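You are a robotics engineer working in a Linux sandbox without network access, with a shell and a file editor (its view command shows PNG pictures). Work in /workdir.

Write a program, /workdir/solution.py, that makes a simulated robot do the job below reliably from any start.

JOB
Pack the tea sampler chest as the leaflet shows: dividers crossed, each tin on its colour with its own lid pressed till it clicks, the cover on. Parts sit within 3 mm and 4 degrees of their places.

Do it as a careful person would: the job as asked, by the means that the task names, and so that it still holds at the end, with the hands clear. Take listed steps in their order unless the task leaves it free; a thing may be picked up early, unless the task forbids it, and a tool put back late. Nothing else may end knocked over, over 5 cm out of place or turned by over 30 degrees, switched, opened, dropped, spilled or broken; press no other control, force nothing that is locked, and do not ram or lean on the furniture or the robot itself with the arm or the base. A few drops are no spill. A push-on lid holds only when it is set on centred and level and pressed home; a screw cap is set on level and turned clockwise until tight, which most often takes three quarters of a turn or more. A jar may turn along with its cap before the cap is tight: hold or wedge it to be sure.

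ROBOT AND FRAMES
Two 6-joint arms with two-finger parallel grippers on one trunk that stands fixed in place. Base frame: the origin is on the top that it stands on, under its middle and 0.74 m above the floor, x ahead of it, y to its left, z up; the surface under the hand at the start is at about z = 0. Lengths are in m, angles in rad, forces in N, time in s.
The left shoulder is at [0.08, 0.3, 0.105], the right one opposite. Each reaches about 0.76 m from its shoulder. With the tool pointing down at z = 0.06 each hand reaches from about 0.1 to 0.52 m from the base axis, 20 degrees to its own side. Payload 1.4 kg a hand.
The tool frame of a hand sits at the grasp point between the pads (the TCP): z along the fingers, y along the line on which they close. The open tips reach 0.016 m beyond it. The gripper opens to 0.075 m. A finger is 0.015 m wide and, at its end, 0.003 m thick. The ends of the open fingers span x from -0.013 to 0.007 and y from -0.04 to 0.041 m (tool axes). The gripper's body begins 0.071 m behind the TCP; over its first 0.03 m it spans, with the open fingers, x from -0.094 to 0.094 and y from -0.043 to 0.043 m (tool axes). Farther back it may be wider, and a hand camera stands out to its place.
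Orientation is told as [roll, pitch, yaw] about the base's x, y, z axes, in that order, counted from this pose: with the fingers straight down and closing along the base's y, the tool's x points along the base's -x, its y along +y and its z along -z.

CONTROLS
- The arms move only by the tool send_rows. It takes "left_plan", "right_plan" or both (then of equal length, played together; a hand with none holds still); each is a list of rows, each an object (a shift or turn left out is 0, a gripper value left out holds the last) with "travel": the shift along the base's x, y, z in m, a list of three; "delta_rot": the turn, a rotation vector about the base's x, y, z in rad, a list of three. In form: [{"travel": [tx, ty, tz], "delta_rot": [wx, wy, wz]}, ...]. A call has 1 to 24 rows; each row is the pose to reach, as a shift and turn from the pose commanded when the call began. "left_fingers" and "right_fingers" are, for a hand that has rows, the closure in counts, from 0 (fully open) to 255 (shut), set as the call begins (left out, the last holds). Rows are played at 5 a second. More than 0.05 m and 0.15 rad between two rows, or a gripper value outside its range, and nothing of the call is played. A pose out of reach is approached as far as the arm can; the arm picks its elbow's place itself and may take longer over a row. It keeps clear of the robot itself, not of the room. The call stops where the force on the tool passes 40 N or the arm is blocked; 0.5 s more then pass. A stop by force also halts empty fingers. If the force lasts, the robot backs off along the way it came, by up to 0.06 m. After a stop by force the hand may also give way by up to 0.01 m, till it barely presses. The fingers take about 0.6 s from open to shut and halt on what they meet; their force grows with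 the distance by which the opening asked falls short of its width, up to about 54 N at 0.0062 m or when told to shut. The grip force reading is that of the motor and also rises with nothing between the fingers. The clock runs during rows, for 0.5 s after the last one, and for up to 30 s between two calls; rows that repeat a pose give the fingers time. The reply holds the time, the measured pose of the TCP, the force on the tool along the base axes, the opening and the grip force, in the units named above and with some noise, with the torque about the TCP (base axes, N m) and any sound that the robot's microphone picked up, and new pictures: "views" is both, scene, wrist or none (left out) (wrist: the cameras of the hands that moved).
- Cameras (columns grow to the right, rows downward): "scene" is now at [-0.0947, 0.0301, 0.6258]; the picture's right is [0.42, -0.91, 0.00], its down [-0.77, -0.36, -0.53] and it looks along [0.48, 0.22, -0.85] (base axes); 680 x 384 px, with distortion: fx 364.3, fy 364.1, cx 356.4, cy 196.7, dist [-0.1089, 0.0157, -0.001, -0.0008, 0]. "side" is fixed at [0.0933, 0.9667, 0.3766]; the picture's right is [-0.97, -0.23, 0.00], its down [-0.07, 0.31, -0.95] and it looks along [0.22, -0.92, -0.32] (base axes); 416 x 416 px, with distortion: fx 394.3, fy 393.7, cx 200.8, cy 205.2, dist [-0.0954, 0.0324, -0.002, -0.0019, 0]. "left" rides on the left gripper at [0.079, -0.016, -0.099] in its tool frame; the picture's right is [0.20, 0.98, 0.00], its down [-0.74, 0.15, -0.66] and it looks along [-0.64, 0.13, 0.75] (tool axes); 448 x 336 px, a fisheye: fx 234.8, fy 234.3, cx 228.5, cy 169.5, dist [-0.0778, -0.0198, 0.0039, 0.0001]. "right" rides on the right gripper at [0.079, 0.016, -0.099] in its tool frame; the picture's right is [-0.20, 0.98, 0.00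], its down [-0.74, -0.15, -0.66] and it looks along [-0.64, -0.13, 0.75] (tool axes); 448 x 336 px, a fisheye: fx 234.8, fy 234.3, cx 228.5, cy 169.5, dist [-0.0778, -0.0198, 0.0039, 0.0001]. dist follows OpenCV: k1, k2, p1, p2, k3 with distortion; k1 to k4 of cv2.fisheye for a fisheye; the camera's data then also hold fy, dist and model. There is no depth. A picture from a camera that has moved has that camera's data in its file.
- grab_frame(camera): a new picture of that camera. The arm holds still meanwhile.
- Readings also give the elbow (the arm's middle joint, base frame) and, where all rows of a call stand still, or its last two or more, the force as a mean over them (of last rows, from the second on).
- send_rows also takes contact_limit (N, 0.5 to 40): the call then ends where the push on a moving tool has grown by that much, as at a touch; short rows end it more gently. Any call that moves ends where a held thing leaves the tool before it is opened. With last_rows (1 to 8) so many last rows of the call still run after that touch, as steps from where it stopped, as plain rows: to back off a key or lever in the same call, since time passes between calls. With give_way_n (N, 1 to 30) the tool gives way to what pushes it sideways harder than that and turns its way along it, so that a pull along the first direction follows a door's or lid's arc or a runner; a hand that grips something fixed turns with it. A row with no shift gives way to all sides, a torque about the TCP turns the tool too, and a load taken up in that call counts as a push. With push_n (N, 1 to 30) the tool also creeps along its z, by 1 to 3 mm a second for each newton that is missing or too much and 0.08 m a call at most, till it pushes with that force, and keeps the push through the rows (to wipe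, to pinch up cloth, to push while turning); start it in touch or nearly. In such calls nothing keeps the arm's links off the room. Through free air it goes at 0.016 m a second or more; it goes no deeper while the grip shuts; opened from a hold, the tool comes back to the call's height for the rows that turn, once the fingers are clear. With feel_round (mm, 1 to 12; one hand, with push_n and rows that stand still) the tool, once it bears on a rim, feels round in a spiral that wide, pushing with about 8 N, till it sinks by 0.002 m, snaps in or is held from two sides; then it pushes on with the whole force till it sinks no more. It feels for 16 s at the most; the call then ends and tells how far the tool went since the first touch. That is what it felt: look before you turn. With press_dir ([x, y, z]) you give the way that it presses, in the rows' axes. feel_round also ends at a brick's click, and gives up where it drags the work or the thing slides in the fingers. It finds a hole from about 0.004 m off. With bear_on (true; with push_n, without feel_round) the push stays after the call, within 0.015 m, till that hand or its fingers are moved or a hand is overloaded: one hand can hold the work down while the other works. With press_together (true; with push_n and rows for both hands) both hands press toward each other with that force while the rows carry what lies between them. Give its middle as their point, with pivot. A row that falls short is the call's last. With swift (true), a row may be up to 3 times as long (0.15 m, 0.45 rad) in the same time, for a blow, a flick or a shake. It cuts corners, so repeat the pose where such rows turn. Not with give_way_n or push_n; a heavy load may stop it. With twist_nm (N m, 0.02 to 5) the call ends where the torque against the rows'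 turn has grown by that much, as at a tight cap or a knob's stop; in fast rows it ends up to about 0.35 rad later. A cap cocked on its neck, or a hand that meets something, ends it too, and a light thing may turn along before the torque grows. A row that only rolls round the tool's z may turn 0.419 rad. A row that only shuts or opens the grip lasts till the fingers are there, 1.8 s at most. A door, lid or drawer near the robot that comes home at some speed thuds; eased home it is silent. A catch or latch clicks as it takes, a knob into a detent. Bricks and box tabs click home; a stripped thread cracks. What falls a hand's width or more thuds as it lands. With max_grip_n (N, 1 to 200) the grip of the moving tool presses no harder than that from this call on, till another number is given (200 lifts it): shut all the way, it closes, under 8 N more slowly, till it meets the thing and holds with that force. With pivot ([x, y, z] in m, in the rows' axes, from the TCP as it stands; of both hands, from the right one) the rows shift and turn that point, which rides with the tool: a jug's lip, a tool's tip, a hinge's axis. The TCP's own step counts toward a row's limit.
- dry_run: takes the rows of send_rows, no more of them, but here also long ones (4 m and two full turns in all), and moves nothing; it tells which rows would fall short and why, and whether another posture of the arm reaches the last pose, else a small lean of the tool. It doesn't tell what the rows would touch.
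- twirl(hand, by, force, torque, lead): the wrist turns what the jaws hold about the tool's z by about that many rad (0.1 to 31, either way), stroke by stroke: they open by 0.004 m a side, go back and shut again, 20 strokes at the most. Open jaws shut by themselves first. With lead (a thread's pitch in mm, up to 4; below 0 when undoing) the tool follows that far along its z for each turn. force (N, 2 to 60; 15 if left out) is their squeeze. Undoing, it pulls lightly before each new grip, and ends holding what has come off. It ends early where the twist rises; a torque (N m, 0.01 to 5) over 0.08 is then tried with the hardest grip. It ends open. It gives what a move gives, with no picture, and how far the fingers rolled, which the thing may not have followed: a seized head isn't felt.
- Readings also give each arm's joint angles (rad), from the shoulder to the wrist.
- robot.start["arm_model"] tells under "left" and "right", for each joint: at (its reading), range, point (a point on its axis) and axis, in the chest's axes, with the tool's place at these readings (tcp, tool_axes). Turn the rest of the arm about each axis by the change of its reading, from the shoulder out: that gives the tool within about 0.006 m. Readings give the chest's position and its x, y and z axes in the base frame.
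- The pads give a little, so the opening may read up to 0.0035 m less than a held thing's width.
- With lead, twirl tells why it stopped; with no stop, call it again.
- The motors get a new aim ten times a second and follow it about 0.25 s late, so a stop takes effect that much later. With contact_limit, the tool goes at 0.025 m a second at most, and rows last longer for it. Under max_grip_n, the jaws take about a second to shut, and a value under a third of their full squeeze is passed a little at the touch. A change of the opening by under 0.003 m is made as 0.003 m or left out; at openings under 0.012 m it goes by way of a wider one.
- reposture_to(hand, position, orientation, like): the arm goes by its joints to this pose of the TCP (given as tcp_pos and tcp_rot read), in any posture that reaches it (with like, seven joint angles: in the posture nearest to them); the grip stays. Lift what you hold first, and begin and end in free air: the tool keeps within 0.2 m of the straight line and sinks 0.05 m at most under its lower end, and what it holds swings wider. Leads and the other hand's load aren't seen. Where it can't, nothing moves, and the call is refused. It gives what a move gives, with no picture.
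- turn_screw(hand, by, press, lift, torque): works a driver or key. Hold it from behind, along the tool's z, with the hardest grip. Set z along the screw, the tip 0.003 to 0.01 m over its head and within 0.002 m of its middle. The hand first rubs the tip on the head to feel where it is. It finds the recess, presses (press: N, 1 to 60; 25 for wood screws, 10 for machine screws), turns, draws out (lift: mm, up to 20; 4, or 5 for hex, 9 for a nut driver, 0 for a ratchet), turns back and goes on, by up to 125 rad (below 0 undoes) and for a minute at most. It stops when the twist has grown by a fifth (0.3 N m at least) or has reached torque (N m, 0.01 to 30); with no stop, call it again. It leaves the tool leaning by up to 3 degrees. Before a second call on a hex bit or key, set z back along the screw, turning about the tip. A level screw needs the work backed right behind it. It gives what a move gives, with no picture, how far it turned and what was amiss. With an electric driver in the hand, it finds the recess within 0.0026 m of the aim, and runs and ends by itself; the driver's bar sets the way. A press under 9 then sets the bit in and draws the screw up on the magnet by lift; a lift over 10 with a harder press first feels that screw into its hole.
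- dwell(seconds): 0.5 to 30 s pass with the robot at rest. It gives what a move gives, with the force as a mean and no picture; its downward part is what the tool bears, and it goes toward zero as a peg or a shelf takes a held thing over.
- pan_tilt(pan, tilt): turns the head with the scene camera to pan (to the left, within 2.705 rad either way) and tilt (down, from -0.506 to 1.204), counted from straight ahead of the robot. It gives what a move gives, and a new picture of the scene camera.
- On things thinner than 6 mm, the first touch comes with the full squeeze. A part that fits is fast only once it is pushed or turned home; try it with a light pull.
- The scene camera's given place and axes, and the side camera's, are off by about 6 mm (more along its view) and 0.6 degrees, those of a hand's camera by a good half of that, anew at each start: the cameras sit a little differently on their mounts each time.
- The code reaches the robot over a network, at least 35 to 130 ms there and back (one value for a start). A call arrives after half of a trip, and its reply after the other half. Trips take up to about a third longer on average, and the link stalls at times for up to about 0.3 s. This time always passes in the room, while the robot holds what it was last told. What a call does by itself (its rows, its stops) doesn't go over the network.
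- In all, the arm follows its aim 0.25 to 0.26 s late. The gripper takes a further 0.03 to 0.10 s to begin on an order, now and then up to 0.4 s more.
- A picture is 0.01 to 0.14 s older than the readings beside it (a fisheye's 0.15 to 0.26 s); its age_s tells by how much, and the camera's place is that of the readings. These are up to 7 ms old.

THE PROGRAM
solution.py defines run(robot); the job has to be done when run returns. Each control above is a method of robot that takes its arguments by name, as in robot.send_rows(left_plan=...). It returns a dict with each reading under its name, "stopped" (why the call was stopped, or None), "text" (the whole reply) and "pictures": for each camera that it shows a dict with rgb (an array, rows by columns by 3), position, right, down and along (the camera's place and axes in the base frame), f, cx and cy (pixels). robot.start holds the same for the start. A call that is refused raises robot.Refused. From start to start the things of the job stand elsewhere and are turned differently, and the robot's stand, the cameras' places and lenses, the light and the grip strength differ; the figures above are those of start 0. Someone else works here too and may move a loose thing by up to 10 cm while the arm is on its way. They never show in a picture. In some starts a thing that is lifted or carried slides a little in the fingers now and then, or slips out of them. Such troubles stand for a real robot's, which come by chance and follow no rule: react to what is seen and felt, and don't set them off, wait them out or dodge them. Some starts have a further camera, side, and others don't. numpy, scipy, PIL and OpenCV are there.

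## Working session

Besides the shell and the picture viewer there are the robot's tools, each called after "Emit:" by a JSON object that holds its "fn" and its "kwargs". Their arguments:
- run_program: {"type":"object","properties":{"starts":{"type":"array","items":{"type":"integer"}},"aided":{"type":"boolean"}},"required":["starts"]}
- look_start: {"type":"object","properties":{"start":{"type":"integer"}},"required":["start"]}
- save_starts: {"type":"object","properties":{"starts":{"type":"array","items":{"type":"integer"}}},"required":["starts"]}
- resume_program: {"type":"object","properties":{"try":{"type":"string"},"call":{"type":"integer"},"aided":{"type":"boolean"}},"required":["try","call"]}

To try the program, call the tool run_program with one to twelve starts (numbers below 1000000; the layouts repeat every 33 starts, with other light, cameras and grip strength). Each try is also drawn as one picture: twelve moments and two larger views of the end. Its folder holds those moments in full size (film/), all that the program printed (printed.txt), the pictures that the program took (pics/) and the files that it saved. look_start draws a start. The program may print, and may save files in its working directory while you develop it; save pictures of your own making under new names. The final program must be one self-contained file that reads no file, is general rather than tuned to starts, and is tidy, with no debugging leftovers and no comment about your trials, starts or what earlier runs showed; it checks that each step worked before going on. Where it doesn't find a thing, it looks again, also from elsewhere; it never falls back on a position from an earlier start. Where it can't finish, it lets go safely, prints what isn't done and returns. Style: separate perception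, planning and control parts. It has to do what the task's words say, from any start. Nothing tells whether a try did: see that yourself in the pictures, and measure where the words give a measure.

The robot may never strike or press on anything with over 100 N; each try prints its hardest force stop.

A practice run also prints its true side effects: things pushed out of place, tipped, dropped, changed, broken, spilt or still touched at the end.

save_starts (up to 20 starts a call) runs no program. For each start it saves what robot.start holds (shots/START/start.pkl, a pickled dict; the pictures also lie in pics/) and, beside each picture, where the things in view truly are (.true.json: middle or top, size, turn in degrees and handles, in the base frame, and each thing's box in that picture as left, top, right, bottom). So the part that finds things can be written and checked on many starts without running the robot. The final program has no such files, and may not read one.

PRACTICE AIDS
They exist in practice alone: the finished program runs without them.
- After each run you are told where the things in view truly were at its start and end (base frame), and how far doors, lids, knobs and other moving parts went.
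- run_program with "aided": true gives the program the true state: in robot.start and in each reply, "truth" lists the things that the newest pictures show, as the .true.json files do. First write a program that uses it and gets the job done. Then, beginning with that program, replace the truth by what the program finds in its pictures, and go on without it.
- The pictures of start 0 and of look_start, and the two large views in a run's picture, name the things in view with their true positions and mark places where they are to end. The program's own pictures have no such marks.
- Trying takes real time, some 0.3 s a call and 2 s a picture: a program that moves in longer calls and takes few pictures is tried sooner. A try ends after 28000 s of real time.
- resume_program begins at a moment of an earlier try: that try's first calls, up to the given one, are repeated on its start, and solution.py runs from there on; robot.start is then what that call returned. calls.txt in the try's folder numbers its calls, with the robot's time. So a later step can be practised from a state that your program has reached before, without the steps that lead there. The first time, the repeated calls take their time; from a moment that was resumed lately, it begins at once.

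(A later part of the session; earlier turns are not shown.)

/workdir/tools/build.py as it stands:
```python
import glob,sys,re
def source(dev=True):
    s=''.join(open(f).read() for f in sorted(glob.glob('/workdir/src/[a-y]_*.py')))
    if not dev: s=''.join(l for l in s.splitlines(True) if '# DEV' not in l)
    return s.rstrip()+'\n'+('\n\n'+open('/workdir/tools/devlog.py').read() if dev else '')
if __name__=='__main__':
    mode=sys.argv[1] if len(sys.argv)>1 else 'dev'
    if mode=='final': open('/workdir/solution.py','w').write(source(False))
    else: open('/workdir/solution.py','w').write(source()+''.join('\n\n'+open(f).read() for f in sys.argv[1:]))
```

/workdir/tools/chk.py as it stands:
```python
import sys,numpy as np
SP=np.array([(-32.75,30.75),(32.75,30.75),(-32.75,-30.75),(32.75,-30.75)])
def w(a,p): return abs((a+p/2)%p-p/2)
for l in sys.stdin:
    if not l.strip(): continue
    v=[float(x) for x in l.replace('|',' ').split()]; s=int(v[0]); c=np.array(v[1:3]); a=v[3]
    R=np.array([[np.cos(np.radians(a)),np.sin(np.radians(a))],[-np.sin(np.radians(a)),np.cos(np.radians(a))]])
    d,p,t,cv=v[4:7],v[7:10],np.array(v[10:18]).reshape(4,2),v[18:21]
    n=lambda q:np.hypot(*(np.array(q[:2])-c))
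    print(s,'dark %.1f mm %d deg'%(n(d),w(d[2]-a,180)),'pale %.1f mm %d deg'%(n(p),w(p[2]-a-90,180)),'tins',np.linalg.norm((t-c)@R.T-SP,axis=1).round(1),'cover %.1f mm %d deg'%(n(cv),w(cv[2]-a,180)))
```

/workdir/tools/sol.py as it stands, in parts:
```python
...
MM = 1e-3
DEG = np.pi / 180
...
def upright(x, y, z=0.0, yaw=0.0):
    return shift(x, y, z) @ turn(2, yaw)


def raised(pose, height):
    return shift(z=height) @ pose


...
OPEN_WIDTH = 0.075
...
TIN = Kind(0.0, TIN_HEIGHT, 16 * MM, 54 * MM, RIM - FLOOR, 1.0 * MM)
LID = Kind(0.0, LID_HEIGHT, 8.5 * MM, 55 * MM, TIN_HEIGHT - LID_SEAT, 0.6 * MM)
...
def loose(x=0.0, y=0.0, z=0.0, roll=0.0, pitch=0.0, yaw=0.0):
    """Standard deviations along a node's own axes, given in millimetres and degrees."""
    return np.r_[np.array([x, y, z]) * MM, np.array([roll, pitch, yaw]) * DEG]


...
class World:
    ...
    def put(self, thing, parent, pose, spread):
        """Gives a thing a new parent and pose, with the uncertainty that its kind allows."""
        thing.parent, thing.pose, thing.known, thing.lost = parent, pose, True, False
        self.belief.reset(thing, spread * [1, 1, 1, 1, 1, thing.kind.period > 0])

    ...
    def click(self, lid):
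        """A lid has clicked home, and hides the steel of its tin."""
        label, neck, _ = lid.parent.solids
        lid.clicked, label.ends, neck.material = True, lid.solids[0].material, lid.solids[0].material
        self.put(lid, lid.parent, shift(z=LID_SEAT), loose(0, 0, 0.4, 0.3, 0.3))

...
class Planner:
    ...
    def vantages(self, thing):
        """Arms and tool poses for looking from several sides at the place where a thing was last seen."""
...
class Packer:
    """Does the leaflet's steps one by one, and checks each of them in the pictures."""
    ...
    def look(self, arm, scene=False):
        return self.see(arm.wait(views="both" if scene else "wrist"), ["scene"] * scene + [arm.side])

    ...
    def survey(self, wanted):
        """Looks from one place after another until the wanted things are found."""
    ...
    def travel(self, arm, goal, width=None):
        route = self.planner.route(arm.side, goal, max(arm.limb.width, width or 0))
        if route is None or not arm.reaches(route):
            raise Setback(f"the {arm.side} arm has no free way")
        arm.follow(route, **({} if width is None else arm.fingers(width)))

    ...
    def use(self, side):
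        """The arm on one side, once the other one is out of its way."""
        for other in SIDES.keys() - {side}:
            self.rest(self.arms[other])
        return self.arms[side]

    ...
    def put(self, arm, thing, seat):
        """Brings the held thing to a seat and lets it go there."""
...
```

Emit:
{"fn": "run_program", "kwargs": {"starts": [127,128,129,130,131,132,133,134,135,136,137,138], "aided": false}}

```text
start 127: the program ran to its end; ended at 572 s after 402 calls; force stops 0; side effects: none; picture: runs/046_start127/film.png
truly, at the start (base frame, m): sampler chest middle [0.235, 0.139, 0.021], turned -16.0 degrees; dark divider middle [0.21, 0.358, 0.025], turned -98.0 degrees; pale divider middle [0.262, 0.351, 0.025], turned -98.0 degrees; red tea tin middle [0.076, -0.09, 0.029], turned 150.0 degrees; yellow tea tin middle [0.251, -0.054, 0.029], turned 163.0 degrees; green tea tin middle [0.349, -0.246, 0.029], turned -32.0 degrees; blue tea tin middle [0.483, -0.128, 0.029], turned 35.0 degrees; chest cover middle [0.389, 0.37, 0.035], turned -94.0 degrees; red tin lid middle [0.439, 0.233, 0.008], turned -167.0 degrees; yellow tin lid middle [0.149, -0.212, 0.008], turned -4.0 degrees; green tin lid middle [0.437, 0.024, 0.008], turned -76.0 degrees; blue tin lid middle [0.406, 0.148, 0.008], turned 12.0 degrees; divider block middle [0.236, 0.354, 0.01], turned -98.0 degrees; leaflet middle [0.642, 0.164, 0.133], turned -83.0 degrees
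truly, at the end (base frame, m): sampler chest middle [0.235, 0.139, 0.021], turned -16.0 degrees; dark divider middle [0.234, 0.139, 0.025], turned 165.0 degrees; pale divider middle [0.235, 0.14, 0.025], turned 75.0 degrees; red tea tin middle [0.212, 0.178, 0.037], turned -136.0 degrees; yellow tea tin middle [0.275, 0.159, 0.037], turned -168.0 degrees; green tea tin middle [0.195, 0.118, 0.037], turned 27.0 degrees; blue tea tin middle [0.258, 0.101, 0.037], turned 35.0 degrees; chest cover middle [0.234, 0.14, 0.065], turned 165.0 degrees; red tin lid middle [0.212, 0.178, 0.063], turned 177.0 degrees; yellow tin lid middle [0.275, 0.159, 0.063], turned 40.0 degrees; green tin lid middle [0.195, 0.118, 0.063], turned -107.0 degrees; blue tin lid middle [0.258, 0.101, 0.063], turned -19.0 degrees; divider block middle [0.232, 0.355, 0.01], turned -97.0 degrees

start 128: the program ran to its end; ended at 586 s after 411 calls; force stops 0; side effects: none; picture: runs/046_start128/film.png
truly, at the start (base frame, m): sampler chest middle [0.383, 0.04, 0.021], turned 82.0 degrees; dark divider middle [0.162, 0.177, 0.025], turned -72.0 degrees; pale divider middle [0.212, 0.193, 0.025], turned -72.0 degrees; red tea tin middle [0.25, -0.405, 0.029], turned 52.0 degrees; yellow tea tin middle [0.233, 0.034, 0.029], turned 131.0 degrees; green tea tin middle [0.432, -0.136, 0.029], turned 175.0 degrees; blue tea tin middle [0.131, 0.039, 0.029], turned 73.0 degrees; chest cover middle [0.392, 0.285, 0.035], turned -70.0 degrees; red tin lid middle [0.349, -0.234, 0.008], turned 64.0 degrees; yellow tin lid middle [0.085, -0.139, 0.008], turned 156.0 degrees; green tin lid middle [0.445, -0.332, 0.008], turned 175.0 degrees; blue tin lid middle [0.327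, -0.141, 0.008], turned 180.0 degrees; divider block middle [0.187, 0.185, 0.01], turned -72.0 degrees; leaflet middle [0.648, 0.074, 0.133], turned -84.0 degrees
truly, at the end (base frame, m): sampler chest middle [0.381, 0.041, 0.021], turned 83.0 degrees; dark divider middle [0.381, 0.041, 0.025], turned -97.0 degrees; pale divider middle [0.381, 0.041, 0.025], turned 172.0 degrees; red tea tin middle [0.347, 0.013, 0.037], turned 120.0 degrees; yellow tea tin middle [0.356, 0.077, 0.037], turned 137.0 degrees; green tea tin middle [0.406, 0.005, 0.037], turned 153.0 degrees; blue tea tin middle [0.416, 0.07, 0.037], turned 95.0 degrees; chest cover middle [0.382, 0.041, 0.065], turned -97.0 degrees; red tin lid middle [0.347, 0.013, 0.063], turned 86.0 degrees; yellow tin lid middle [0.356, 0.077, 0.063], turned -153.0 degrees; green tin lid middle [0.406, 0.005, 0.063], turned -148.0 degrees; blue tin lid middle [0.416, 0.07, 0.063], turned -173.0 degrees

start 129: the program ran to its end; ended at 530 s after 387 calls; force stops 0; side effects: none; picture: runs/046_start129/film.png
truly, at the start (base frame, m): sampler chest middle [0.31, 0.046, 0.021], turned -88.0 degrees; dark divider middle [0.202, 0.259, 0.025], turned -74.0 degrees; pale divider middle [0.252, 0.273, 0.025], turned -74.0 degrees; red tea tin middle [0.425, -0.125, 0.029], turned -147.0 degrees; yellow tea tin middle [0.292, -0.315, 0.029], turned -3.0 degrees; green tea tin middle [0.505, -0.311, 0.029], turned -154.0 degrees; blue tea tin middle [0.312, -0.113, 0.029], turned -140.0 degrees; chest cover middle [0.424, 0.252, 0.035], turned -86.0 degrees; red tin lid middle [0.207, -0.21, 0.008], turned 150.0 degrees; yellow tin lid middle [0.455, 0.094, 0.008], turned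 119.0 degrees; green tin lid middle [0.144, 0.083, 0.008], turned -87.0 degrees; blue tin lid middle [0.092, -0.087, 0.008], turned -158.0 degrees; divider block middle [0.227, 0.266, 0.01], turned -74.0 degrees; leaflet middle [0.637, 0.123, 0.133], turned -96.0 degrees
truly, at the end (base frame, m): sampler chest middle [0.31, 0.046, 0.021], turned -88.0 degrees; dark divider middle [0.31, 0.046, 0.025], turned -88.0 degrees; pale divider middle [0.31, 0.047, 0.025], turned 2.0 degrees; red tea tin middle [0.339, 0.079, 0.037], turned -115.0 degrees; yellow tea tin middle [0.342, 0.014, 0.037], turned 74.0 degrees; green tea tin middle [0.278, 0.077, 0.037], turned -121.0 degrees; blue tea tin middle [0.28, 0.012, 0.037], turned -123.0 degrees; chest cover middle [0.31, 0.046, 0.065], turned -88.0 degrees; red tin lid middle [0.339, 0.079, 0.063], turned -164.0 degrees; yellow tin lid middle [0.342, 0.014, 0.063], turned 105.0 degrees; green tin lid middle [0.278, 0.077, 0.063], turned -70.0 degrees; blue tin lid middle [0.28, 0.012, 0.063], turned -171.0 degrees; divider block middle [0.223, 0.265, 0.01], turned -74.0 degrees

start 130: the program ran to its end; ended at 613 s after 438 calls; force stops 0; side effects: none; picture: runs/046_start130/film.png
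truly, at the start (base frame, m): sampler chest middle [0.371, 0.144, 0.021], turned 171.0 degrees; dark divider middle [0.156, 0.339, 0.025], turned -81.0 degrees; pale divider middle [0.207, 0.347, 0.025], turned -81.0 degrees; red tea tin middle [0.036, -0.093, 0.029], turned 3.0 degrees; yellow tea tin middle [0.187, 0.215, 0.029], turned 172.0 degrees; green tea tin middle [0.308, -0.058, 0.029], turned -154.0 degrees; blue tea tin middle [0.16, 0.014, 0.029], turned -13.0 degrees; chest cover middle [0.38, 0.381, 0.035], turned -178.0 degrees; red tin lid middle [0.351, -0.165, 0.008], turned 76.0 degrees; yellow tin lid middle [0.181, -0.068, 0.008], turned -73.0 degrees; green tin lid middle [0.294, -0.295, 0.008], turned 108.0 degrees; blue tin lid middle [0.442, -0.106, 0.008], turned 70.0 degrees; leaflet middle [0.605, 0.207, 0.133], turned -82.0 degrees; divider block middle [0.181, 0.343, 0.01], turned -81.0 degrees
truly, at the end (base frame, m): sampler chest middle [0.371, 0.143, 0.021], turned 171.0 degrees; dark divider middle [0.371, 0.143, 0.025], turned 171.0 degrees; pale divider middle [0.371, 0.144, 0.025], turned 81.0 degrees; red tea tin middle [0.397, 0.108, 0.037], turned -21.0 degrees; yellow tea tin middle [0.334, 0.118, 0.037], turned 147.0 degrees; green tea tin middle [0.407, 0.169, 0.037], turned -164.0 degrees; blue tea tin middle [0.343, 0.179, 0.037], turned 8.0 degrees; chest cover middle [0.371, 0.143, 0.065], turned 171.0 degrees; red tin lid middle [0.397, 0.108, 0.063], turned 82.0 degrees; yellow tin lid middle [0.334, 0.118, 0.063], turned -53.0 degrees; green tin lid middle [0.407, 0.169, 0.063], turned 158.0 degrees; blue tin lid middle [0.343, 0.179, 0.063], turned 61.0 degrees; divider block middle [0.179, 0.342, 0.01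], turned -80.0 degrees

start 131: the program ran to its end; ended at 564 s after 418 calls; force stops 0; side effects: none; picture: runs/046_start131/film.png
truly, at the start (base frame, m): sampler chest middle [0.342, 0.163, 0.021], turned -85.0 degrees; dark divider middle [0.204, 0.381, 0.025], turned -88.0 degrees; pale divider middle [0.256, 0.382, 0.025], turned -88.0 degrees; red tea tin middle [0.216, -0.186, 0.029], turned 16.0 degrees; yellow tea tin middle [0.154, 0.239, 0.029], turned 80.0 degrees; green tea tin middle [0.277, -0.027, 0.029], turned -85.0 degrees; blue tea tin middle [0.199, -0.007, 0.029], turned -94.0 degrees; chest cover middle [0.379, 0.346, 0.035], turned -89.0 degrees; red tin lid middle [0.468, -0.124, 0.008], turned -17.0 degrees; yellow tin lid middle [0.172, 0.11, 0.008], turned 33.0 degrees; green tin lid middle [0.413, -0.035, 0.008], turned 117.0 degrees; blue tin lid middle [0.331, -0.254, 0.008], turned -24.0 degrees; divider block middle [0.23, 0.382, 0.01], turned -88.0 degrees; leaflet middle [0.62, 0.235, 0.133], turned -78.0 degrees
truly, at the end (base frame, m): sampler chest middle [0.342, 0.163, 0.021], turned -85.0 degrees; dark divider middle [0.341, 0.164, 0.025], turned 95.0 degrees; pale divider middle [0.342, 0.164, 0.025], turned -175.0 degrees; red tea tin middle [0.37, 0.199, 0.037], turned 78.0 degrees; yellow tea tin middle [0.376, 0.133, 0.037], turned 9.0 degrees; green tea tin middle [0.309, 0.193, 0.037], turned -36.0 degrees; blue tea tin middle [0.313, 0.128, 0.037], turned -59.0 degrees; chest cover middle [0.341, 0.164, 0.065], turned -85.0 degrees; red tin lid middle [0.37, 0.199, 0.063], turned 4.0 degrees; yellow tin lid middle [0.376, 0.133, 0.063], turned 53.0 degrees; green tin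 lid middle [0.309, 0.193, 0.063], turned 122.0 degrees; blue tin lid middle [0.313, 0.128, 0.063], turned 10.0 degrees; divider block middle [0.225, 0.381, 0.01], turned -88.0 degrees
The red tin: stopped in row 9 (left hand): the held thing left the tool; the commanded pose is now the measured one.

start 132: the program ran to its end; ended at 520 s after 378 calls; force stops 0; side effects: none; picture: runs/046_start132/film.png
truly, at the start (base frame, m): sampler chest middle [0.388, 0.226, 0.021], turned -175.0 degrees; dark divider middle [0.194, 0.392, 0.025], turned -77.0 degrees; pale divider middle [0.245, 0.403, 0.025], turned -77.0 degrees; red tea tin middle [0.313, 0.021, 0.029], turned -108.0 degrees; yellow tea tin middle [0.114, 0.123, 0.029], turned -78.0 degrees; green tea tin middle [0.506, -0.082, 0.029], turned -102.0 degrees; blue tea tin middle [0.213, 0.045, 0.029], turned -101.0 degrees; chest cover middle [0.426, 0.446, 0.035], turned 93.0 degrees; red tin lid middle [0.41, 0.062, 0.008], turned 56.0 degrees; yellow tin lid middle [0.401, -0.082, 0.008], turned 84.0 degrees; green tin lid middle [0.217, -0.045, 0.008], turned 137.0 degrees; blue tin lid middle [0.208, -0.152, 0.008], turned -8.0 degrees; divider block middle [0.22, 0.398, 0.01], turned -77.0 degrees; leaflet middle [0.631, 0.185, 0.133], turned -92.0 degrees
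truly, at the end (base frame, m): sampler chest middle [0.388, 0.226, 0.021], turned -175.0 degrees; dark divider middle [0.388, 0.226, 0.025], turned -175.0 degrees; pale divider middle [0.388, 0.227, 0.025], turned 95.0 degrees; red tea tin middle [0.424, 0.198, 0.037], turned -73.0 degrees; yellow tea tin middle [0.359, 0.193, 0.037], turned -43.0 degrees; green tea tin middle [0.416, 0.259, 0.037], turned -112.0 degrees; blue tea tin middle [0.353, 0.254, 0.037], turned -80.0 degrees; chest cover middle [0.387, 0.227, 0.065], turned 5.0 degrees; red tin lid middle [0.424, 0.198, 0.063], turned 46.0 degrees; yellow tin lid middle [0.359, 0.193, 0.063], turned 90.0 degrees; green tin lid middle [0.416, 0.259, 0.063], turned -100.0 degrees; blue tin lid middle [0.353, 0.254, 0.063], turned 132.0 degrees; divider block middle [0.215, 0.396, 0.01], turned -77.0 degrees

start 133: the program ran to its end; ended at 661 s after 446 calls; force stops 0; side effects: none; picture: runs/046_start133/film.png
truly, at the start (base frame, m): sampler chest middle [0.398, 0.083, 0.021], turned -92.0 degrees; dark divider middle [0.198, 0.288, 0.025], turned -70.0 degrees; pale divider middle [0.247, 0.306, 0.025], turned -70.0 degrees; red tea tin middle [0.222, 0.169, 0.029], turned -162.0 degrees; yellow tea tin middle [0.267, -0.217, 0.029], turned 11.0 degrees; green tea tin middle [0.172, -0.029, 0.029], turned -14.0 degrees; blue tea tin middle [0.098, -0.171, 0.029], turned 172.0 degrees; chest cover middle [0.383, 0.311, 0.035], turned -101.0 degrees; red tin lid middle [0.37, -0.112, 0.008], turned -28.0 degrees; yellow tin lid middle [0.357, -0.346, 0.008], turned -55.0 degrees; green tin lid middle [0.402, -0.252, 0.008], turned -137.0 degrees; blue tin lid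 middle [0.523, -0.133, 0.008], turned -132.0 degrees; divider block middle [0.223, 0.297, 0.01], turned -70.0 degrees; leaflet middle [0.63, 0.161, 0.133], turned -85.0 degrees
truly, at the end (base frame, m): sampler chest middle [0.397, 0.083, 0.021], turned -92.0 degrees; dark divider middle [0.397, 0.083, 0.025], turned -92.0 degrees; pale divider middle [0.397, 0.083, 0.025], turned -1.0 degrees; red tea tin middle [0.43, 0.115, 0.037], turned -134.0 degrees; yellow tea tin middle [0.426, 0.049, 0.037], turned 36.0 degrees; green tea tin middle [0.368, 0.117, 0.037], turned 44.0 degrees; blue tea tin middle [0.365, 0.051, 0.037], turned -175.0 degrees; chest cover middle [0.398, 0.084, 0.065], turned -92.0 degrees; red tin lid middle [0.43, 0.115, 0.063], turned -14.0 degrees; yellow tin lid middle [0.426, 0.049, 0.063], turned 3.0 degrees; green tin lid middle [0.368, 0.117, 0.063], turned -108.0 degrees; blue tin lid middle [0.365, 0.051, 0.063], turned -104.0 degrees; divider block middle [0.219, 0.296, 0.01], turned -70.0 degrees
The blue tin: the left arm cannot get down to it.

start 134: the program ran to its end; ended at 1860 s after 1445 calls; force stops 0; side effects: none; picture: runs/046_start134/film.png
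truly, at the start (base frame, m): sampler chest middle [0.317, 0.031, 0.021], turned -89.0 degrees; dark divider middle [0.196, 0.234, 0.025], turned -113.0 degrees; pale divider middle [0.244, 0.214, 0.025], turned -113.0 degrees; red tea tin middle [0.428, -0.176, 0.029], turned -4.0 degrees; yellow tea tin middle [0.25, -0.129, 0.029], turned 175.0 degrees; green tea tin middle [0.151, 0.034, 0.029], turned 106.0 degrees; blue tea tin middle [0.44, 0.009, 0.029], turned -172.0 degrees; chest cover middle [0.388, 0.257, 0.035], turned -81.0 degrees; red tin lid middle [0.451, 0.114, 0.008], turned 31.0 degrees; yellow tin lid middle [0.352, -0.101, 0.008], turned -94.0 degrees; green tin lid middle [0.107, -0.162, 0.008], turned -44.0 degrees; blue tin lid middle [0.45, -0.075, 0.008], turned -107.0 degrees; divider block middle [0.22, 0.224, 0.01], turned -113.0 degrees; leaflet middle [0.622, 0.097, 0.133], turned -96.0 degrees
truly, at the end (base frame, m): sampler chest middle [0.318, 0.031, 0.021], turned -90.0 degrees; dark divider middle [0.319, 0.031, 0.025], turned -90.0 degrees; pale divider middle [0.318, 0.031, 0.025], turned -179.0 degrees; red tea tin middle [0.348, 0.063, 0.037], turned 56.0 degrees; yellow tea tin middle [0.349, -0.002, 0.037], turned -155.0 degrees; green tea tin middle [0.288, 0.063, 0.037], turned 121.0 degrees; blue tea tin middle [0.288, -0.001, 0.037], turned -171.0 degrees; chest cover middle [0.388, 0.257, 0.035], turned -81.0 degrees; red tin lid middle [0.348, 0.063, 0.063], turned 16.0 degrees; yellow tin lid middle [0.349, -0.002, 0.063], turned -108.0 degrees; green tin lid middle [0.178, 0.001, 0.008], turned -124.0 degrees; blue tin lid middle [0.45, -0.075, 0.008], turned -107.0 degrees; divider block middle [0.222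, 0.222, 0.01], turned -114.0 degrees
The green lid: stopped in row 8 (right hand): the held thing left the tool; the commanded pose is now the measured one.
The green lid: it does not go in.
The green lid: it does not go in.
The green lid: it does not go in.
The green lid: it does not go in.
The green lid: it does not go in.
The green lid: it does not go in.
The green lid: it does not go in.
The green lid: it does not go in.
Not done: the green lid.
Not done: the blue lid.
Not done: the cover.

start 135: the program ran to its end; ended at 490 s after 369 calls; force stops 0; side effects: none; picture: runs/046_start135/film.png
truly, at the start (base frame, m): sampler chest middle [0.333, -0.156, 0.021], turned -110.0 degrees; dark divider middle [0.138, 0.009, 0.025], turned -100.0 degrees; pale divider middle [0.189, -0.001, 0.025], turned -100.0 degrees; red tea tin middle [0.154, -0.15, 0.029], turned -18.0 degrees; yellow tea tin middle [0.166, -0.239, 0.029], turned 105.0 degrees; green tea tin middle [0.261, -0.351, 0.029], turned 143.0 degrees; blue tea tin middle [0.386, -0.438, 0.029], turned -3.0 degrees; chest cover middle [0.399, 0.091, 0.035], turned -89.0 degrees; red tin lid middle [0.454, -0.308, 0.008], turned 166.0 degrees; yellow tin lid middle [0.371, -0.532, 0.008], turned 92.0 degrees; green tin lid middle [0.066, -0.51, 0.008], turned 155.0 degrees; blue tin lid middle [0.28, -0.446, 0.008], turned 75.0 degrees; leaflet middle [0.62, -0.15, 0.133], turned -91.0 degrees; divider block middle [0.163, 0.004, 0.01], turned -100.0 degrees
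truly, at the end (base frame, m): sampler chest middle [0.333, -0.156, 0.021], turned -110.0 degrees; dark divider middle [0.333, -0.156, 0.025], turned -110.0 degrees; pale divider middle [0.333, -0.156, 0.025], turned 160.0 degrees; red tea tin middle [0.372, -0.137, 0.037], turned 8.0 degrees; yellow tea tin middle [0.351, -0.198, 0.037], turned 175.0 degrees; green tea tin middle [0.315, -0.115, 0.037], turned 153.0 degrees; blue tea tin middle [0.294, -0.176, 0.037], turned 37.0 degrees; chest cover middle [0.333, -0.155, 0.065], turned -110.0 degrees; red tin lid middle [0.372, -0.137, 0.063], turned -168.0 degrees; yellow tin lid middle [0.351, -0.198, 0.063], turned 147.0 degrees; green tin lid middle [0.315, -0.115, 0.063], turned -106.0 degrees; blue tin lid middle [0.294, -0.176, 0.063], turned 129.0 degrees; divider block middle [0.165, 0.003, 0.01], turned -101.0 degrees; leaflet middle [0.62, -0.15, 0.133], turned -91.0 degrees

start 136: the program ran to its end; ended at 605 s after 431 calls; force stops 0; side effects: none; picture: runs/046_start136/film.png
truly, at the start (base frame, m): sampler chest middle [0.285, 0.113, 0.021], turned -86.0 degrees; dark divider middle [0.171, 0.279, 0.025], turned -88.0 degrees; pale divider middle [0.223, 0.281, 0.025], turned -88.0 degrees; red tea tin middle [0.352, -0.053, 0.029], turned -29.0 degrees; yellow tea tin middle [0.402, -0.141, 0.029], turned -156.0 degrees; green tea tin middle [0.151, -0.042, 0.029], turned -91.0 degrees; blue tea tin middle [0.011, -0.131, 0.029], turned 159.0 degrees; chest cover middle [0.335, 0.344, 0.035], turned -90.0 degrees; red tin lid middle [0.078, 0.118, 0.008], turned 124.0 degrees; yellow tin lid middle [0.213, -0.119, 0.008], turned 83.0 degrees; green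 tin lid middle [0.428, -0.24, 0.008], turned 109.0 degrees; blue tin lid middle [0.333, -0.31, 0.008], turned 176.0 degrees; divider block middle [0.197, 0.28, 0.01], turned -88.0 degrees; leaflet middle [0.572, 0.061, 0.133], turned -93.0 degrees
truly, at the end (base frame, m): sampler chest middle [0.285, 0.114, 0.021], turned -85.0 degrees; dark divider middle [0.285, 0.114, 0.025], turned -85.0 degrees; pale divider middle [0.286, 0.114, 0.025], turned 5.0 degrees; red tea tin middle [0.313, 0.149, 0.037], turned 5.0 degrees; yellow tea tin middle [0.318, 0.084, 0.037], turned -107.0 degrees; green tea tin middle [0.252, 0.144, 0.037], turned -26.0 degrees; blue tea tin middle [0.257, 0.079, 0.037], turned 134.0 degrees; chest cover middle [0.286, 0.114, 0.065], turned -86.0 degrees; red tin lid middle [0.313, 0.149, 0.063], turned 143.0 degrees; yellow tin lid middle [0.318, 0.084, 0.063], turned 117.0 degrees; green tin lid middle [0.252, 0.144, 0.063], turned 144.0 degrees; blue tin lid middle [0.257, 0.079, 0.063], turned -135.0 degrees; divider block middle [0.195, 0.28, 0.01], turned -88.0 degrees

start 137: the program ran to its end; ended at 561 s after 410 calls; force stops 0; side effects: none; picture: runs/046_start137/film.png
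truly, at the start (base frame, m): sampler chest middle [0.308, 0.068, 0.021], turned -78.0 degrees; dark divider middle [0.21, 0.237, 0.025], turned -60.0 degrees; pale divider middle [0.255, 0.263, 0.025], turned -60.0 degrees; red tea tin middle [0.301, -0.081, 0.029], turned 43.0 degrees; yellow tea tin middle [0.472, 0.085, 0.029], turned 47.0 degrees; green tea tin middle [0.324, -0.199, 0.029], turned 112.0 degrees; blue tea tin middle [0.095, -0.125, 0.029], turned 88.0 degrees; chest cover middle [0.405, 0.308, 0.035], turned 102.0 degrees; red tin lid middle [0.406, -0.156, 0.008], turned -82.0 degrees; yellow tin lid middle [0.168, 0.073, 0.008], turned 157.0 degrees; green tin lid middle [0.234, -0.178, 0.008], turned 99.0 degrees; blue tin lid middle [0.191, -0.349, 0.008], turned 164.0 degrees; divider block middle [0.232, 0.25, 0.01], turned -60.0 degrees; leaflet middle [0.629, 0.044, 0.133], turned -88.0 degrees
truly, at the end (base frame, m): sampler chest middle [0.308, 0.068, 0.021], turned -78.0 degrees; dark divider middle [0.309, 0.069, 0.025], turned -78.0 degrees; pale divider middle [0.309, 0.068, 0.025], turned 12.0 degrees; red tea tin middle [0.332, 0.106, 0.037], turned 40.0 degrees; yellow tea tin middle [0.344, 0.043, 0.037], turned 12.0 degrees; green tea tin middle [0.271, 0.093, 0.037], turned 141.0 degrees; blue tea tin middle [0.284, 0.03, 0.037], turned 87.0 degrees; chest cover middle [0.308, 0.068, 0.065], turned 101.0 degrees; red tin lid middle [0.332, 0.106, 0.063], turned -55.0 degrees; yellow tin lid middle [0.344, 0.043, 0.063], turned 138.0 degrees; green tin lid middle [0.271, 0.093, 0.063], turned 139.0 degrees; blue tin lid middle [0.284, 0.03, 0.063], turned 11.0 degrees; divider block middle [0.227, 0.249, 0.01], turned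 -60.0 degrees
The red tin: stopped in row 8 (left hand): the held thing left the tool; the commanded pose is now the measured one.

start 138: the program ran to its end; ended at 529 s after 387 calls; force stops 0; side effects: none; picture: runs/046_start138/film.png
truly, at the start (base frame, m): sampler chest middle [0.208, 0.174, 0.021], turned -92.0 degrees; dark divider middle [0.199, 0.363, 0.025], turned -115.0 degrees; pale divider middle [0.246, 0.341, 0.025], turned -115.0 degrees; red tea tin middle [0.276, -0.008, 0.029], turned -101.0 degrees; yellow tea tin middle [0.29, -0.19, 0.029], turned 180.0 degrees; green tea tin middle [0.372, -0.034, 0.029], turned 86.0 degrees; blue tea tin middle [0.176, -0.16, 0.029], turned 107.0 degrees; chest cover middle [0.387, 0.386, 0.035], turned -86.0 degrees; red tin lid middle [0.386, 0.156, 0.008], turned 73.0 degrees; yellow tin lid middle [0.136, 0.024, 0.008], turned -4.0 degrees; green tin lid middle [0.412, -0.166, 0.008], turned -30.0 degrees; blue tin lid middle [0.384, 0.048, 0.008], turned 115.0 degrees; divider block middle [0.222, 0.352, 0.01], turned -115.0 degrees; leaflet middle [0.587, 0.18, 0.133], turned -91.0 degrees
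truly, at the end (base frame, m): sampler chest middle [0.208, 0.174, 0.021], turned -92.0 degrees; dark divider middle [0.208, 0.174, 0.025], turned 88.0 degrees; pale divider middle [0.208, 0.174, 0.025], turned 178.0 degrees; red tea tin middle [0.24, 0.205, 0.037], turned -59.0 degrees; yellow tea tin middle [0.238, 0.139, 0.037], turned -137.0 degrees; green tea tin middle [0.178, 0.209, 0.037], turned 128.0 degrees; blue tea tin middle [0.176, 0.142, 0.037], turned 119.0 degrees; chest cover middle [0.208, 0.175, 0.065], turned -92.0 degrees; red tin lid middle [0.24, 0.205, 0.063], turned 54.0 degrees; yellow tin lid middle [0.238, 0.139, 0.063], turned 23.0 degrees; green tin lid middle [0.178, 0.209, 0.063], turned -2.0 degrees; blue tin lid middle [0.176, 0.142, 0.063], turned 112.0 degrees; divider block middle [0.219, 0.353, 0.01], turned -115.0 degrees
```

View /workdir/runs/046_start134/film.png

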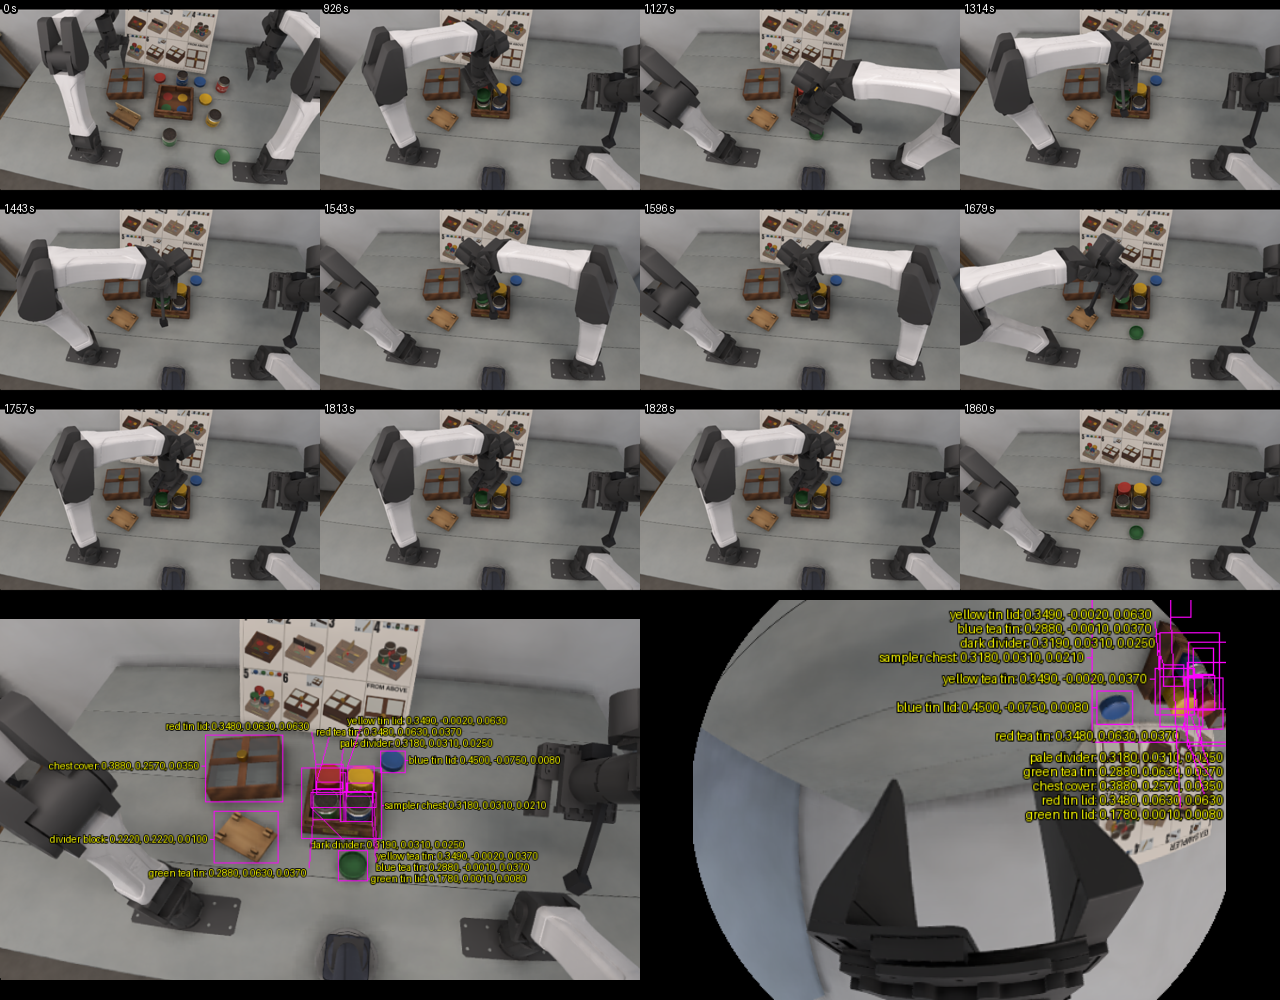

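```bash
cd /workdir; python3 tools/chk.py <<'E'
127 235 139 -16 | 234 139 165 | 235 140 75 | 212 178 275 159 195 118 258 101 | 234 140 165
128 381 41 83 | 381 41 -97 | 381 41 172 | 347 13 356 77 406 5 416 70 | 382 41 -97
129 310 46 -88 | 310 46 -88 | 310 47 2 | 339 79 342 14 278 77 280 12 | 310 46 -88
130 371 143 171 | 371 143 171 | 371 144 81 | 397 108 334 118 407 169 343 179 | 371 143 171
131 342 163 -85 | 341 164 95 | 342 164 -175 | 370 199 376 133 309 193 313 128 | 341 164 -85
132 388 226 -175 | 388 226 -175 | 388 227 95 | 424 198 359 193 416 259 353 254 | 387 227 5
133 397 83 -92 | 397 83 -92 | 397 83 -1 | 430 115 426 49 368 117 365 51 | 398 84 -92
135 333 -156 -110 | 333 -156 -110 | 333 -156 160 | 372 -137 351 -198 315 -115 294 -176 | 333 -155 -110
136 285 114 -85 | 285 114 -85 | 286 114 5 | 313 149 318 84 252 144 257 79 | 286 114 -86
137 308 68 -78 | 309 69 -78 | 309 68 12 | 332 106 344 43 271 93 284 30 | 308 68 101
138 208 174 -92 | 208 174 88 | 208 174 178 | 240 205 238 139 178 209 176 142 | 208 175 -92
E
ls runs/046_start134/pics | grep png | sed -n '85,135p' | tr '\n' ' '; ls runs/046_start134/pics | wc -l; cat tools/mont.py
```

```text
127 dark 1.0 mm 1 deg pale 1.0 mm 1 deg tins [0.4 0.5 0.5 0.6] cover 1.4 mm 1 deg
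128 dark 0.0 mm 0 deg pale 0.0 mm 1 deg tins [0.9 1.6 1.6 0.5] cover 1.0 mm 0 deg
129 dark 0.0 mm 0 deg pale 1.0 mm 0 deg tins [1.  0.4 0.7 0.5] cover 0.0 mm 0 deg
130 dark 0.0 mm 0 deg pale 1.0 mm 0 deg tins [1.6 0.3 1.4 0.7] cover 0.0 mm 0 deg
131 dark 1.4 mm 0 deg pale 1.0 mm 0 deg tins [0.7 0.5 0.5 1.3] cover 1.4 mm 0 deg
132 dark 0.0 mm 0 deg pale 1.0 mm 0 deg tins [0.7 1.1 2.  0.4] cover 1.4 mm 0 deg
133 dark 0.0 mm 0 deg pale 0.0 mm 1 deg tins [1.2 0.6 0.6 0.4] cover 1.4 mm 0 deg
135 dark 0.0 mm 0 deg pale 0.0 mm 0 deg tins [1.7 0.8 0.4 1.1] cover 1.0 mm 0 deg
136 dark 0.0 mm 0 deg pale 1.0 mm 0 deg tins [0.4 0.5 0.5 0.4] cover 1.0 mm 1 deg
137 dark 1.4 mm 0 deg pale 1.0 mm 0 deg tins [0.8 1.1 0.7 0.8] cover 0.0 mm 1 deg
138 dark 0.0 mm 0 deg pale 0.0 mm 0 deg tins [0.7 1.3 1.3 0.4] cover 1.0 mm 0 deg
1108_left.png 1110_left.png 1114_left.png 1117_left.png 1117_scene.png 1119_left.png 1124_left.png 1127_left.png 1127_scene.png 1129_left.png 112_right.png 1131_left.png 1134_left.png 1134_scene.png 1136_left.png 1138_left.png 1141_left.png 1141_scene.png 1143_left.png 1148_left.png 1151_left.png 1151_scene.png 1155_left.png 1155_scene.png 1158_left.png 1160_left.png 1164_left.png 116_right.png 1170_right.png 1170_scene.png 1173_right.png 1175_right.png 1178_right.png 1181_right.png 1181_scene.png 1184_right.png 1187_right.png 1190_right.png 1190_scene.png 1192_right.png 1196_right.png 1199_right.png 1202_right.png 1202_scene.png 1204_right.png 1207_right.png 120_right.png 120_scene.png 1210_right.png 1210_scene.png 1212_right.png 1244
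import sys,cv2,numpy as np
def mont(files,out,cols,scale=1.0,labels=None):
    ims=[cv2.imread(f) if isinstance(f,str) else f for f in files]
    ims=[cv2.resize(i,None,fx=scale,fy=scale,interpolation=cv2.INTER_AREA if scale<1 else cv2.INTER_CUBIC) for i in ims]
    h=max(i.shape[0] for i in ims); w=max(i.shape[1] for i in ims)
    rows=(len(ims)+cols-1)//cols
    M=np.zeros((rows*h,cols*w,3),np.uint8)
    for k,i in enumerate(ims):
        r,c=divmod(k,cols); M[r*h:r*h+i.shape[0],c*w:c*w+i.shape[1]]=i
        lab=labels[k] if labels else (files[k].replace('/pics','')[-28:] if isinstance(files[k],str) else str(k))
        cv2.putText(M,lab,(c*w+3,r*h+12),cv2.FONT_HERSHEY_SIMPLEX,0.42,(0,255,255),1)
    cv2.imwrite(out,M)
if __name__=='__main__':
    mont(sys.argv[4:],sys.argv[1],int(sys.argv[2]),float(sys.argv[3]))
```

```bash
cd /workdir; ls runs/046_start134/pics | grep png | sort -n | awk -F_ '$1>265 && $1<350' | tr '\n' ' '; sed -n '270,330p' runs/046_start134/calls.txt | grep -v 'send_rows$\|dry_run$' | head
```

```text
267_right.png 270_right.png 270_scene.png 273_right.png 277_right.png 283_right.png 286_right.png 297_right.png 300_right.png 300_scene.png 303_right.png 305_right.png 309_right.png 314_scene.png 318_left.png 318_scene.png 321_left.png 323_left.png 331_left.png 334_left.png 334_scene.png 337_left.png 339_left.png 342_left.png 342_scene.png 344_left.png 349_left.png 284 380.1 s pan_tilt
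```

```bash
cd /workdir; P=runs/046_start134/pics; python3 tools/mont.py tmp/m.png 3 0.9 $P/297_right.png $P/303_right.png $P/309_right.png $P/318_left.png $P/321_left.png $P/337_left.png; sed -n '305,320p' runs/046_start134/calls.txt | tr '\n' ';'
```

```text
305 412.2 s dry_run;306 413.1 s send_rows;307 413.9 s send_rows;308 415.6 s send_rows;309 416.3 s send_rows;310 418.0 s send_rows;311 418.9 s send_rows;312 419.7 s send_rows;313 421.3 s send_rows;314 422.0 s send_rows;315 423.7 s send_rows;316 425.1 s send_rows;317 426.4 s send_rows;318 427.8 s send_rows;319 428.5 s send_rows;320 430.2 s send_rows;
```

View /workdir/tmp/m.png

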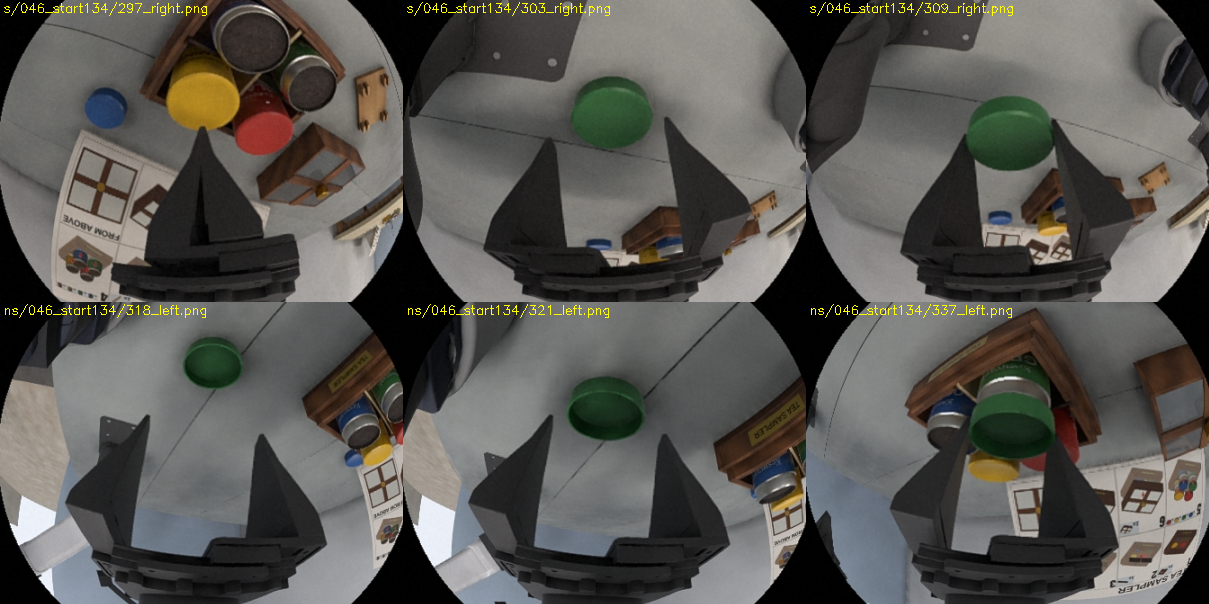

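```bash
cd /workdir; cat > tools/set134.py <<'E'
def staged(robot):
    P = Packer(robot); W = P.world; T = W.things
    for n, (x, y, a) in {'chest': (.318, .031, -90), 'cover': (.388, .257, -81), 'block': (.222, .222, -114), 'leaflet': (.622, .097, -96), 'blue lid': (.45, -.075, 0)}.items():
        W.put(T[n], None, upright(x, y, 0, a * DEG), loose(3, 3, 0, 0, 0, 1))
    for t, seat in P.steps[:8]:
        W.put(t, seat.parent, seat.pose.copy(), loose(.7, .7) * (t.kind is TIN))
        if t.kind is LID: W.click(t)
    T['green lid'].pose = upright(.15, -.05); T['green lid'].fallen = True
    return P
E
cat > tmp/r2.py <<'E'
def _run(robot):
    P = staged(robot); W = P.world; lid = W.things['green lid']
    P.survey([lid]); print(lid.known, lid.pose[:3, 3] / MM)
    for side, pose in list(P.planner.vantages(lid)):
        for h in (0, -0.05):
            try: P.travel(P.use(side), raised(pose, h), OPEN_WIDTH); P.look(P.arms[side], True)
            except Setback as e: print(e)
    print(lid.known, lid.pose[:3, 3] / MM)
E
python3 tools/build.py tools/set134.py tmp/r2.py; cat tools/sol.py | head -0; cat tools/dv.py | head -30
```

```text
import sys,os,pickle,json,glob,time
sys.path.insert(0,'/workdir/tools')
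import build,types
sol=types.ModuleType('sol');sys.modules['sol']=sol;_src=build.source();open('/workdir/tools/sol.py','w').write(_src);exec(compile(_src,'/workdir/tools/sol.py','exec'),sol.__dict__)
from sol import *
from mont import mont
np.set_printoptions(precision=2,suppress=True,linewidth=170)
def loadshot(f):
    c=json.load(open(f[:-4]+'.json'));c['rgb']=cv2.imread(f)[:,:,::-1].copy();return c
def readpose(r,h): return rigid(Rotation.from_euler('xyz',r[h+'_tcp_rot']).as_matrix(),r[h+'_tcp_pos'])@TOOL_DOWN
def tw(v): return np.r_[v[:3]/MM,v[3:]/DEG]
def draw(pic,fits,s=3,box=None,gamma=.7,label=None):
    if not isinstance(fits,(list,tuple)): fits=[fits]
    fits=[f.debug if hasattr(f,'debug') else f for f in fits if hasattr(f,'debug') or isinstance(f,tuple)]
    im=pic.rgb[:,:,::-1].astype('uint8');H,W=im.shape[:2]
    if box=='auto' and fits:
        U=np.vstack([f[0].pixels for f in fits]);box=[max(0,int(U[:,0].min())-8),max(0,int(U[:,1].min())-8),min(W,int(U[:,0].max())+9),min(H,int(U[:,1].max())+9)]
    x0,y0,x1,y1=box if box and box!='auto' else (0,0,W,H)
    z=(255*(cv2.resize(im[y0:y1,x0:x1],None,fx=s,fy=s,interpolation=cv2.INTER_CUBIC)/255.)**gamma).astype('uint8')
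    for o,m,miss,w in fits:
        for p,k in zip(o.pixels,m):
            cv2.circle(z,(int(((p[0]-x0+.5)*s-.5)*16),int(((p[1]-y0+.5)*s-.5)*16)),13,(0,255,0) if k else (255,0,255),-1,cv2.LINE_AA,4)
    return cv2.rotate(z,cv2.ROTATE_180) if pic.fisheye else z
def truth(s):
    T={}
    for f in glob.glob(f'/workdir/shots/{s}/pics/*.true.json'):
        for t in json.load(open(f))['things']: T[t['name']]=t
    return T
def wire(im,pic,campose,bodies,s=1,col=(0,255,255)):
    for b in bodies:
```

Emit:
{"fn": "resume_program", "kwargs": {"try": "046_start134", "call": 314, "aided": true}}

```text
start 134: the program ran to its end; ended at 510 s after 50 calls; force stops 0; side effects: none; picture: runs/047_start134/film.png
truly, at the start (base frame, m): sampler chest middle [0.317, 0.031, 0.021], turned -89.0 degrees; dark divider middle [0.196, 0.234, 0.025], turned -113.0 degrees; pale divider middle [0.244, 0.214, 0.025], turned -113.0 degrees; red tea tin middle [0.428, -0.176, 0.029], turned -4.0 degrees; yellow tea tin middle [0.25, -0.129, 0.029], turned 175.0 degrees; green tea tin middle [0.151, 0.034, 0.029], turned 106.0 degrees; blue tea tin middle [0.44, 0.009, 0.029], turned -172.0 degrees; chest cover middle [0.388, 0.257, 0.035], turned -81.0 degrees; red tin lid middle [0.451, 0.114, 0.008], turned 31.0 degrees; yellow tin lid middle [0.352, -0.101, 0.008], turned -94.0 degrees; green tin lid middle [0.107, -0.162, 0.008], turned -44.0 degrees; blue tin lid middle [0.45, -0.075, 0.008], turned -107.0 degrees; divider block middle [0.22, 0.224, 0.01], turned -113.0 degrees; leaflet middle [0.622, 0.097, 0.133], turned -96.0 degrees
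truly, at the end (base frame, m): 
True [161.2 587.6   0. ]
True [161.  586.4   0. ]
calls 49 looks 21 cpu 7 t 509.6
```

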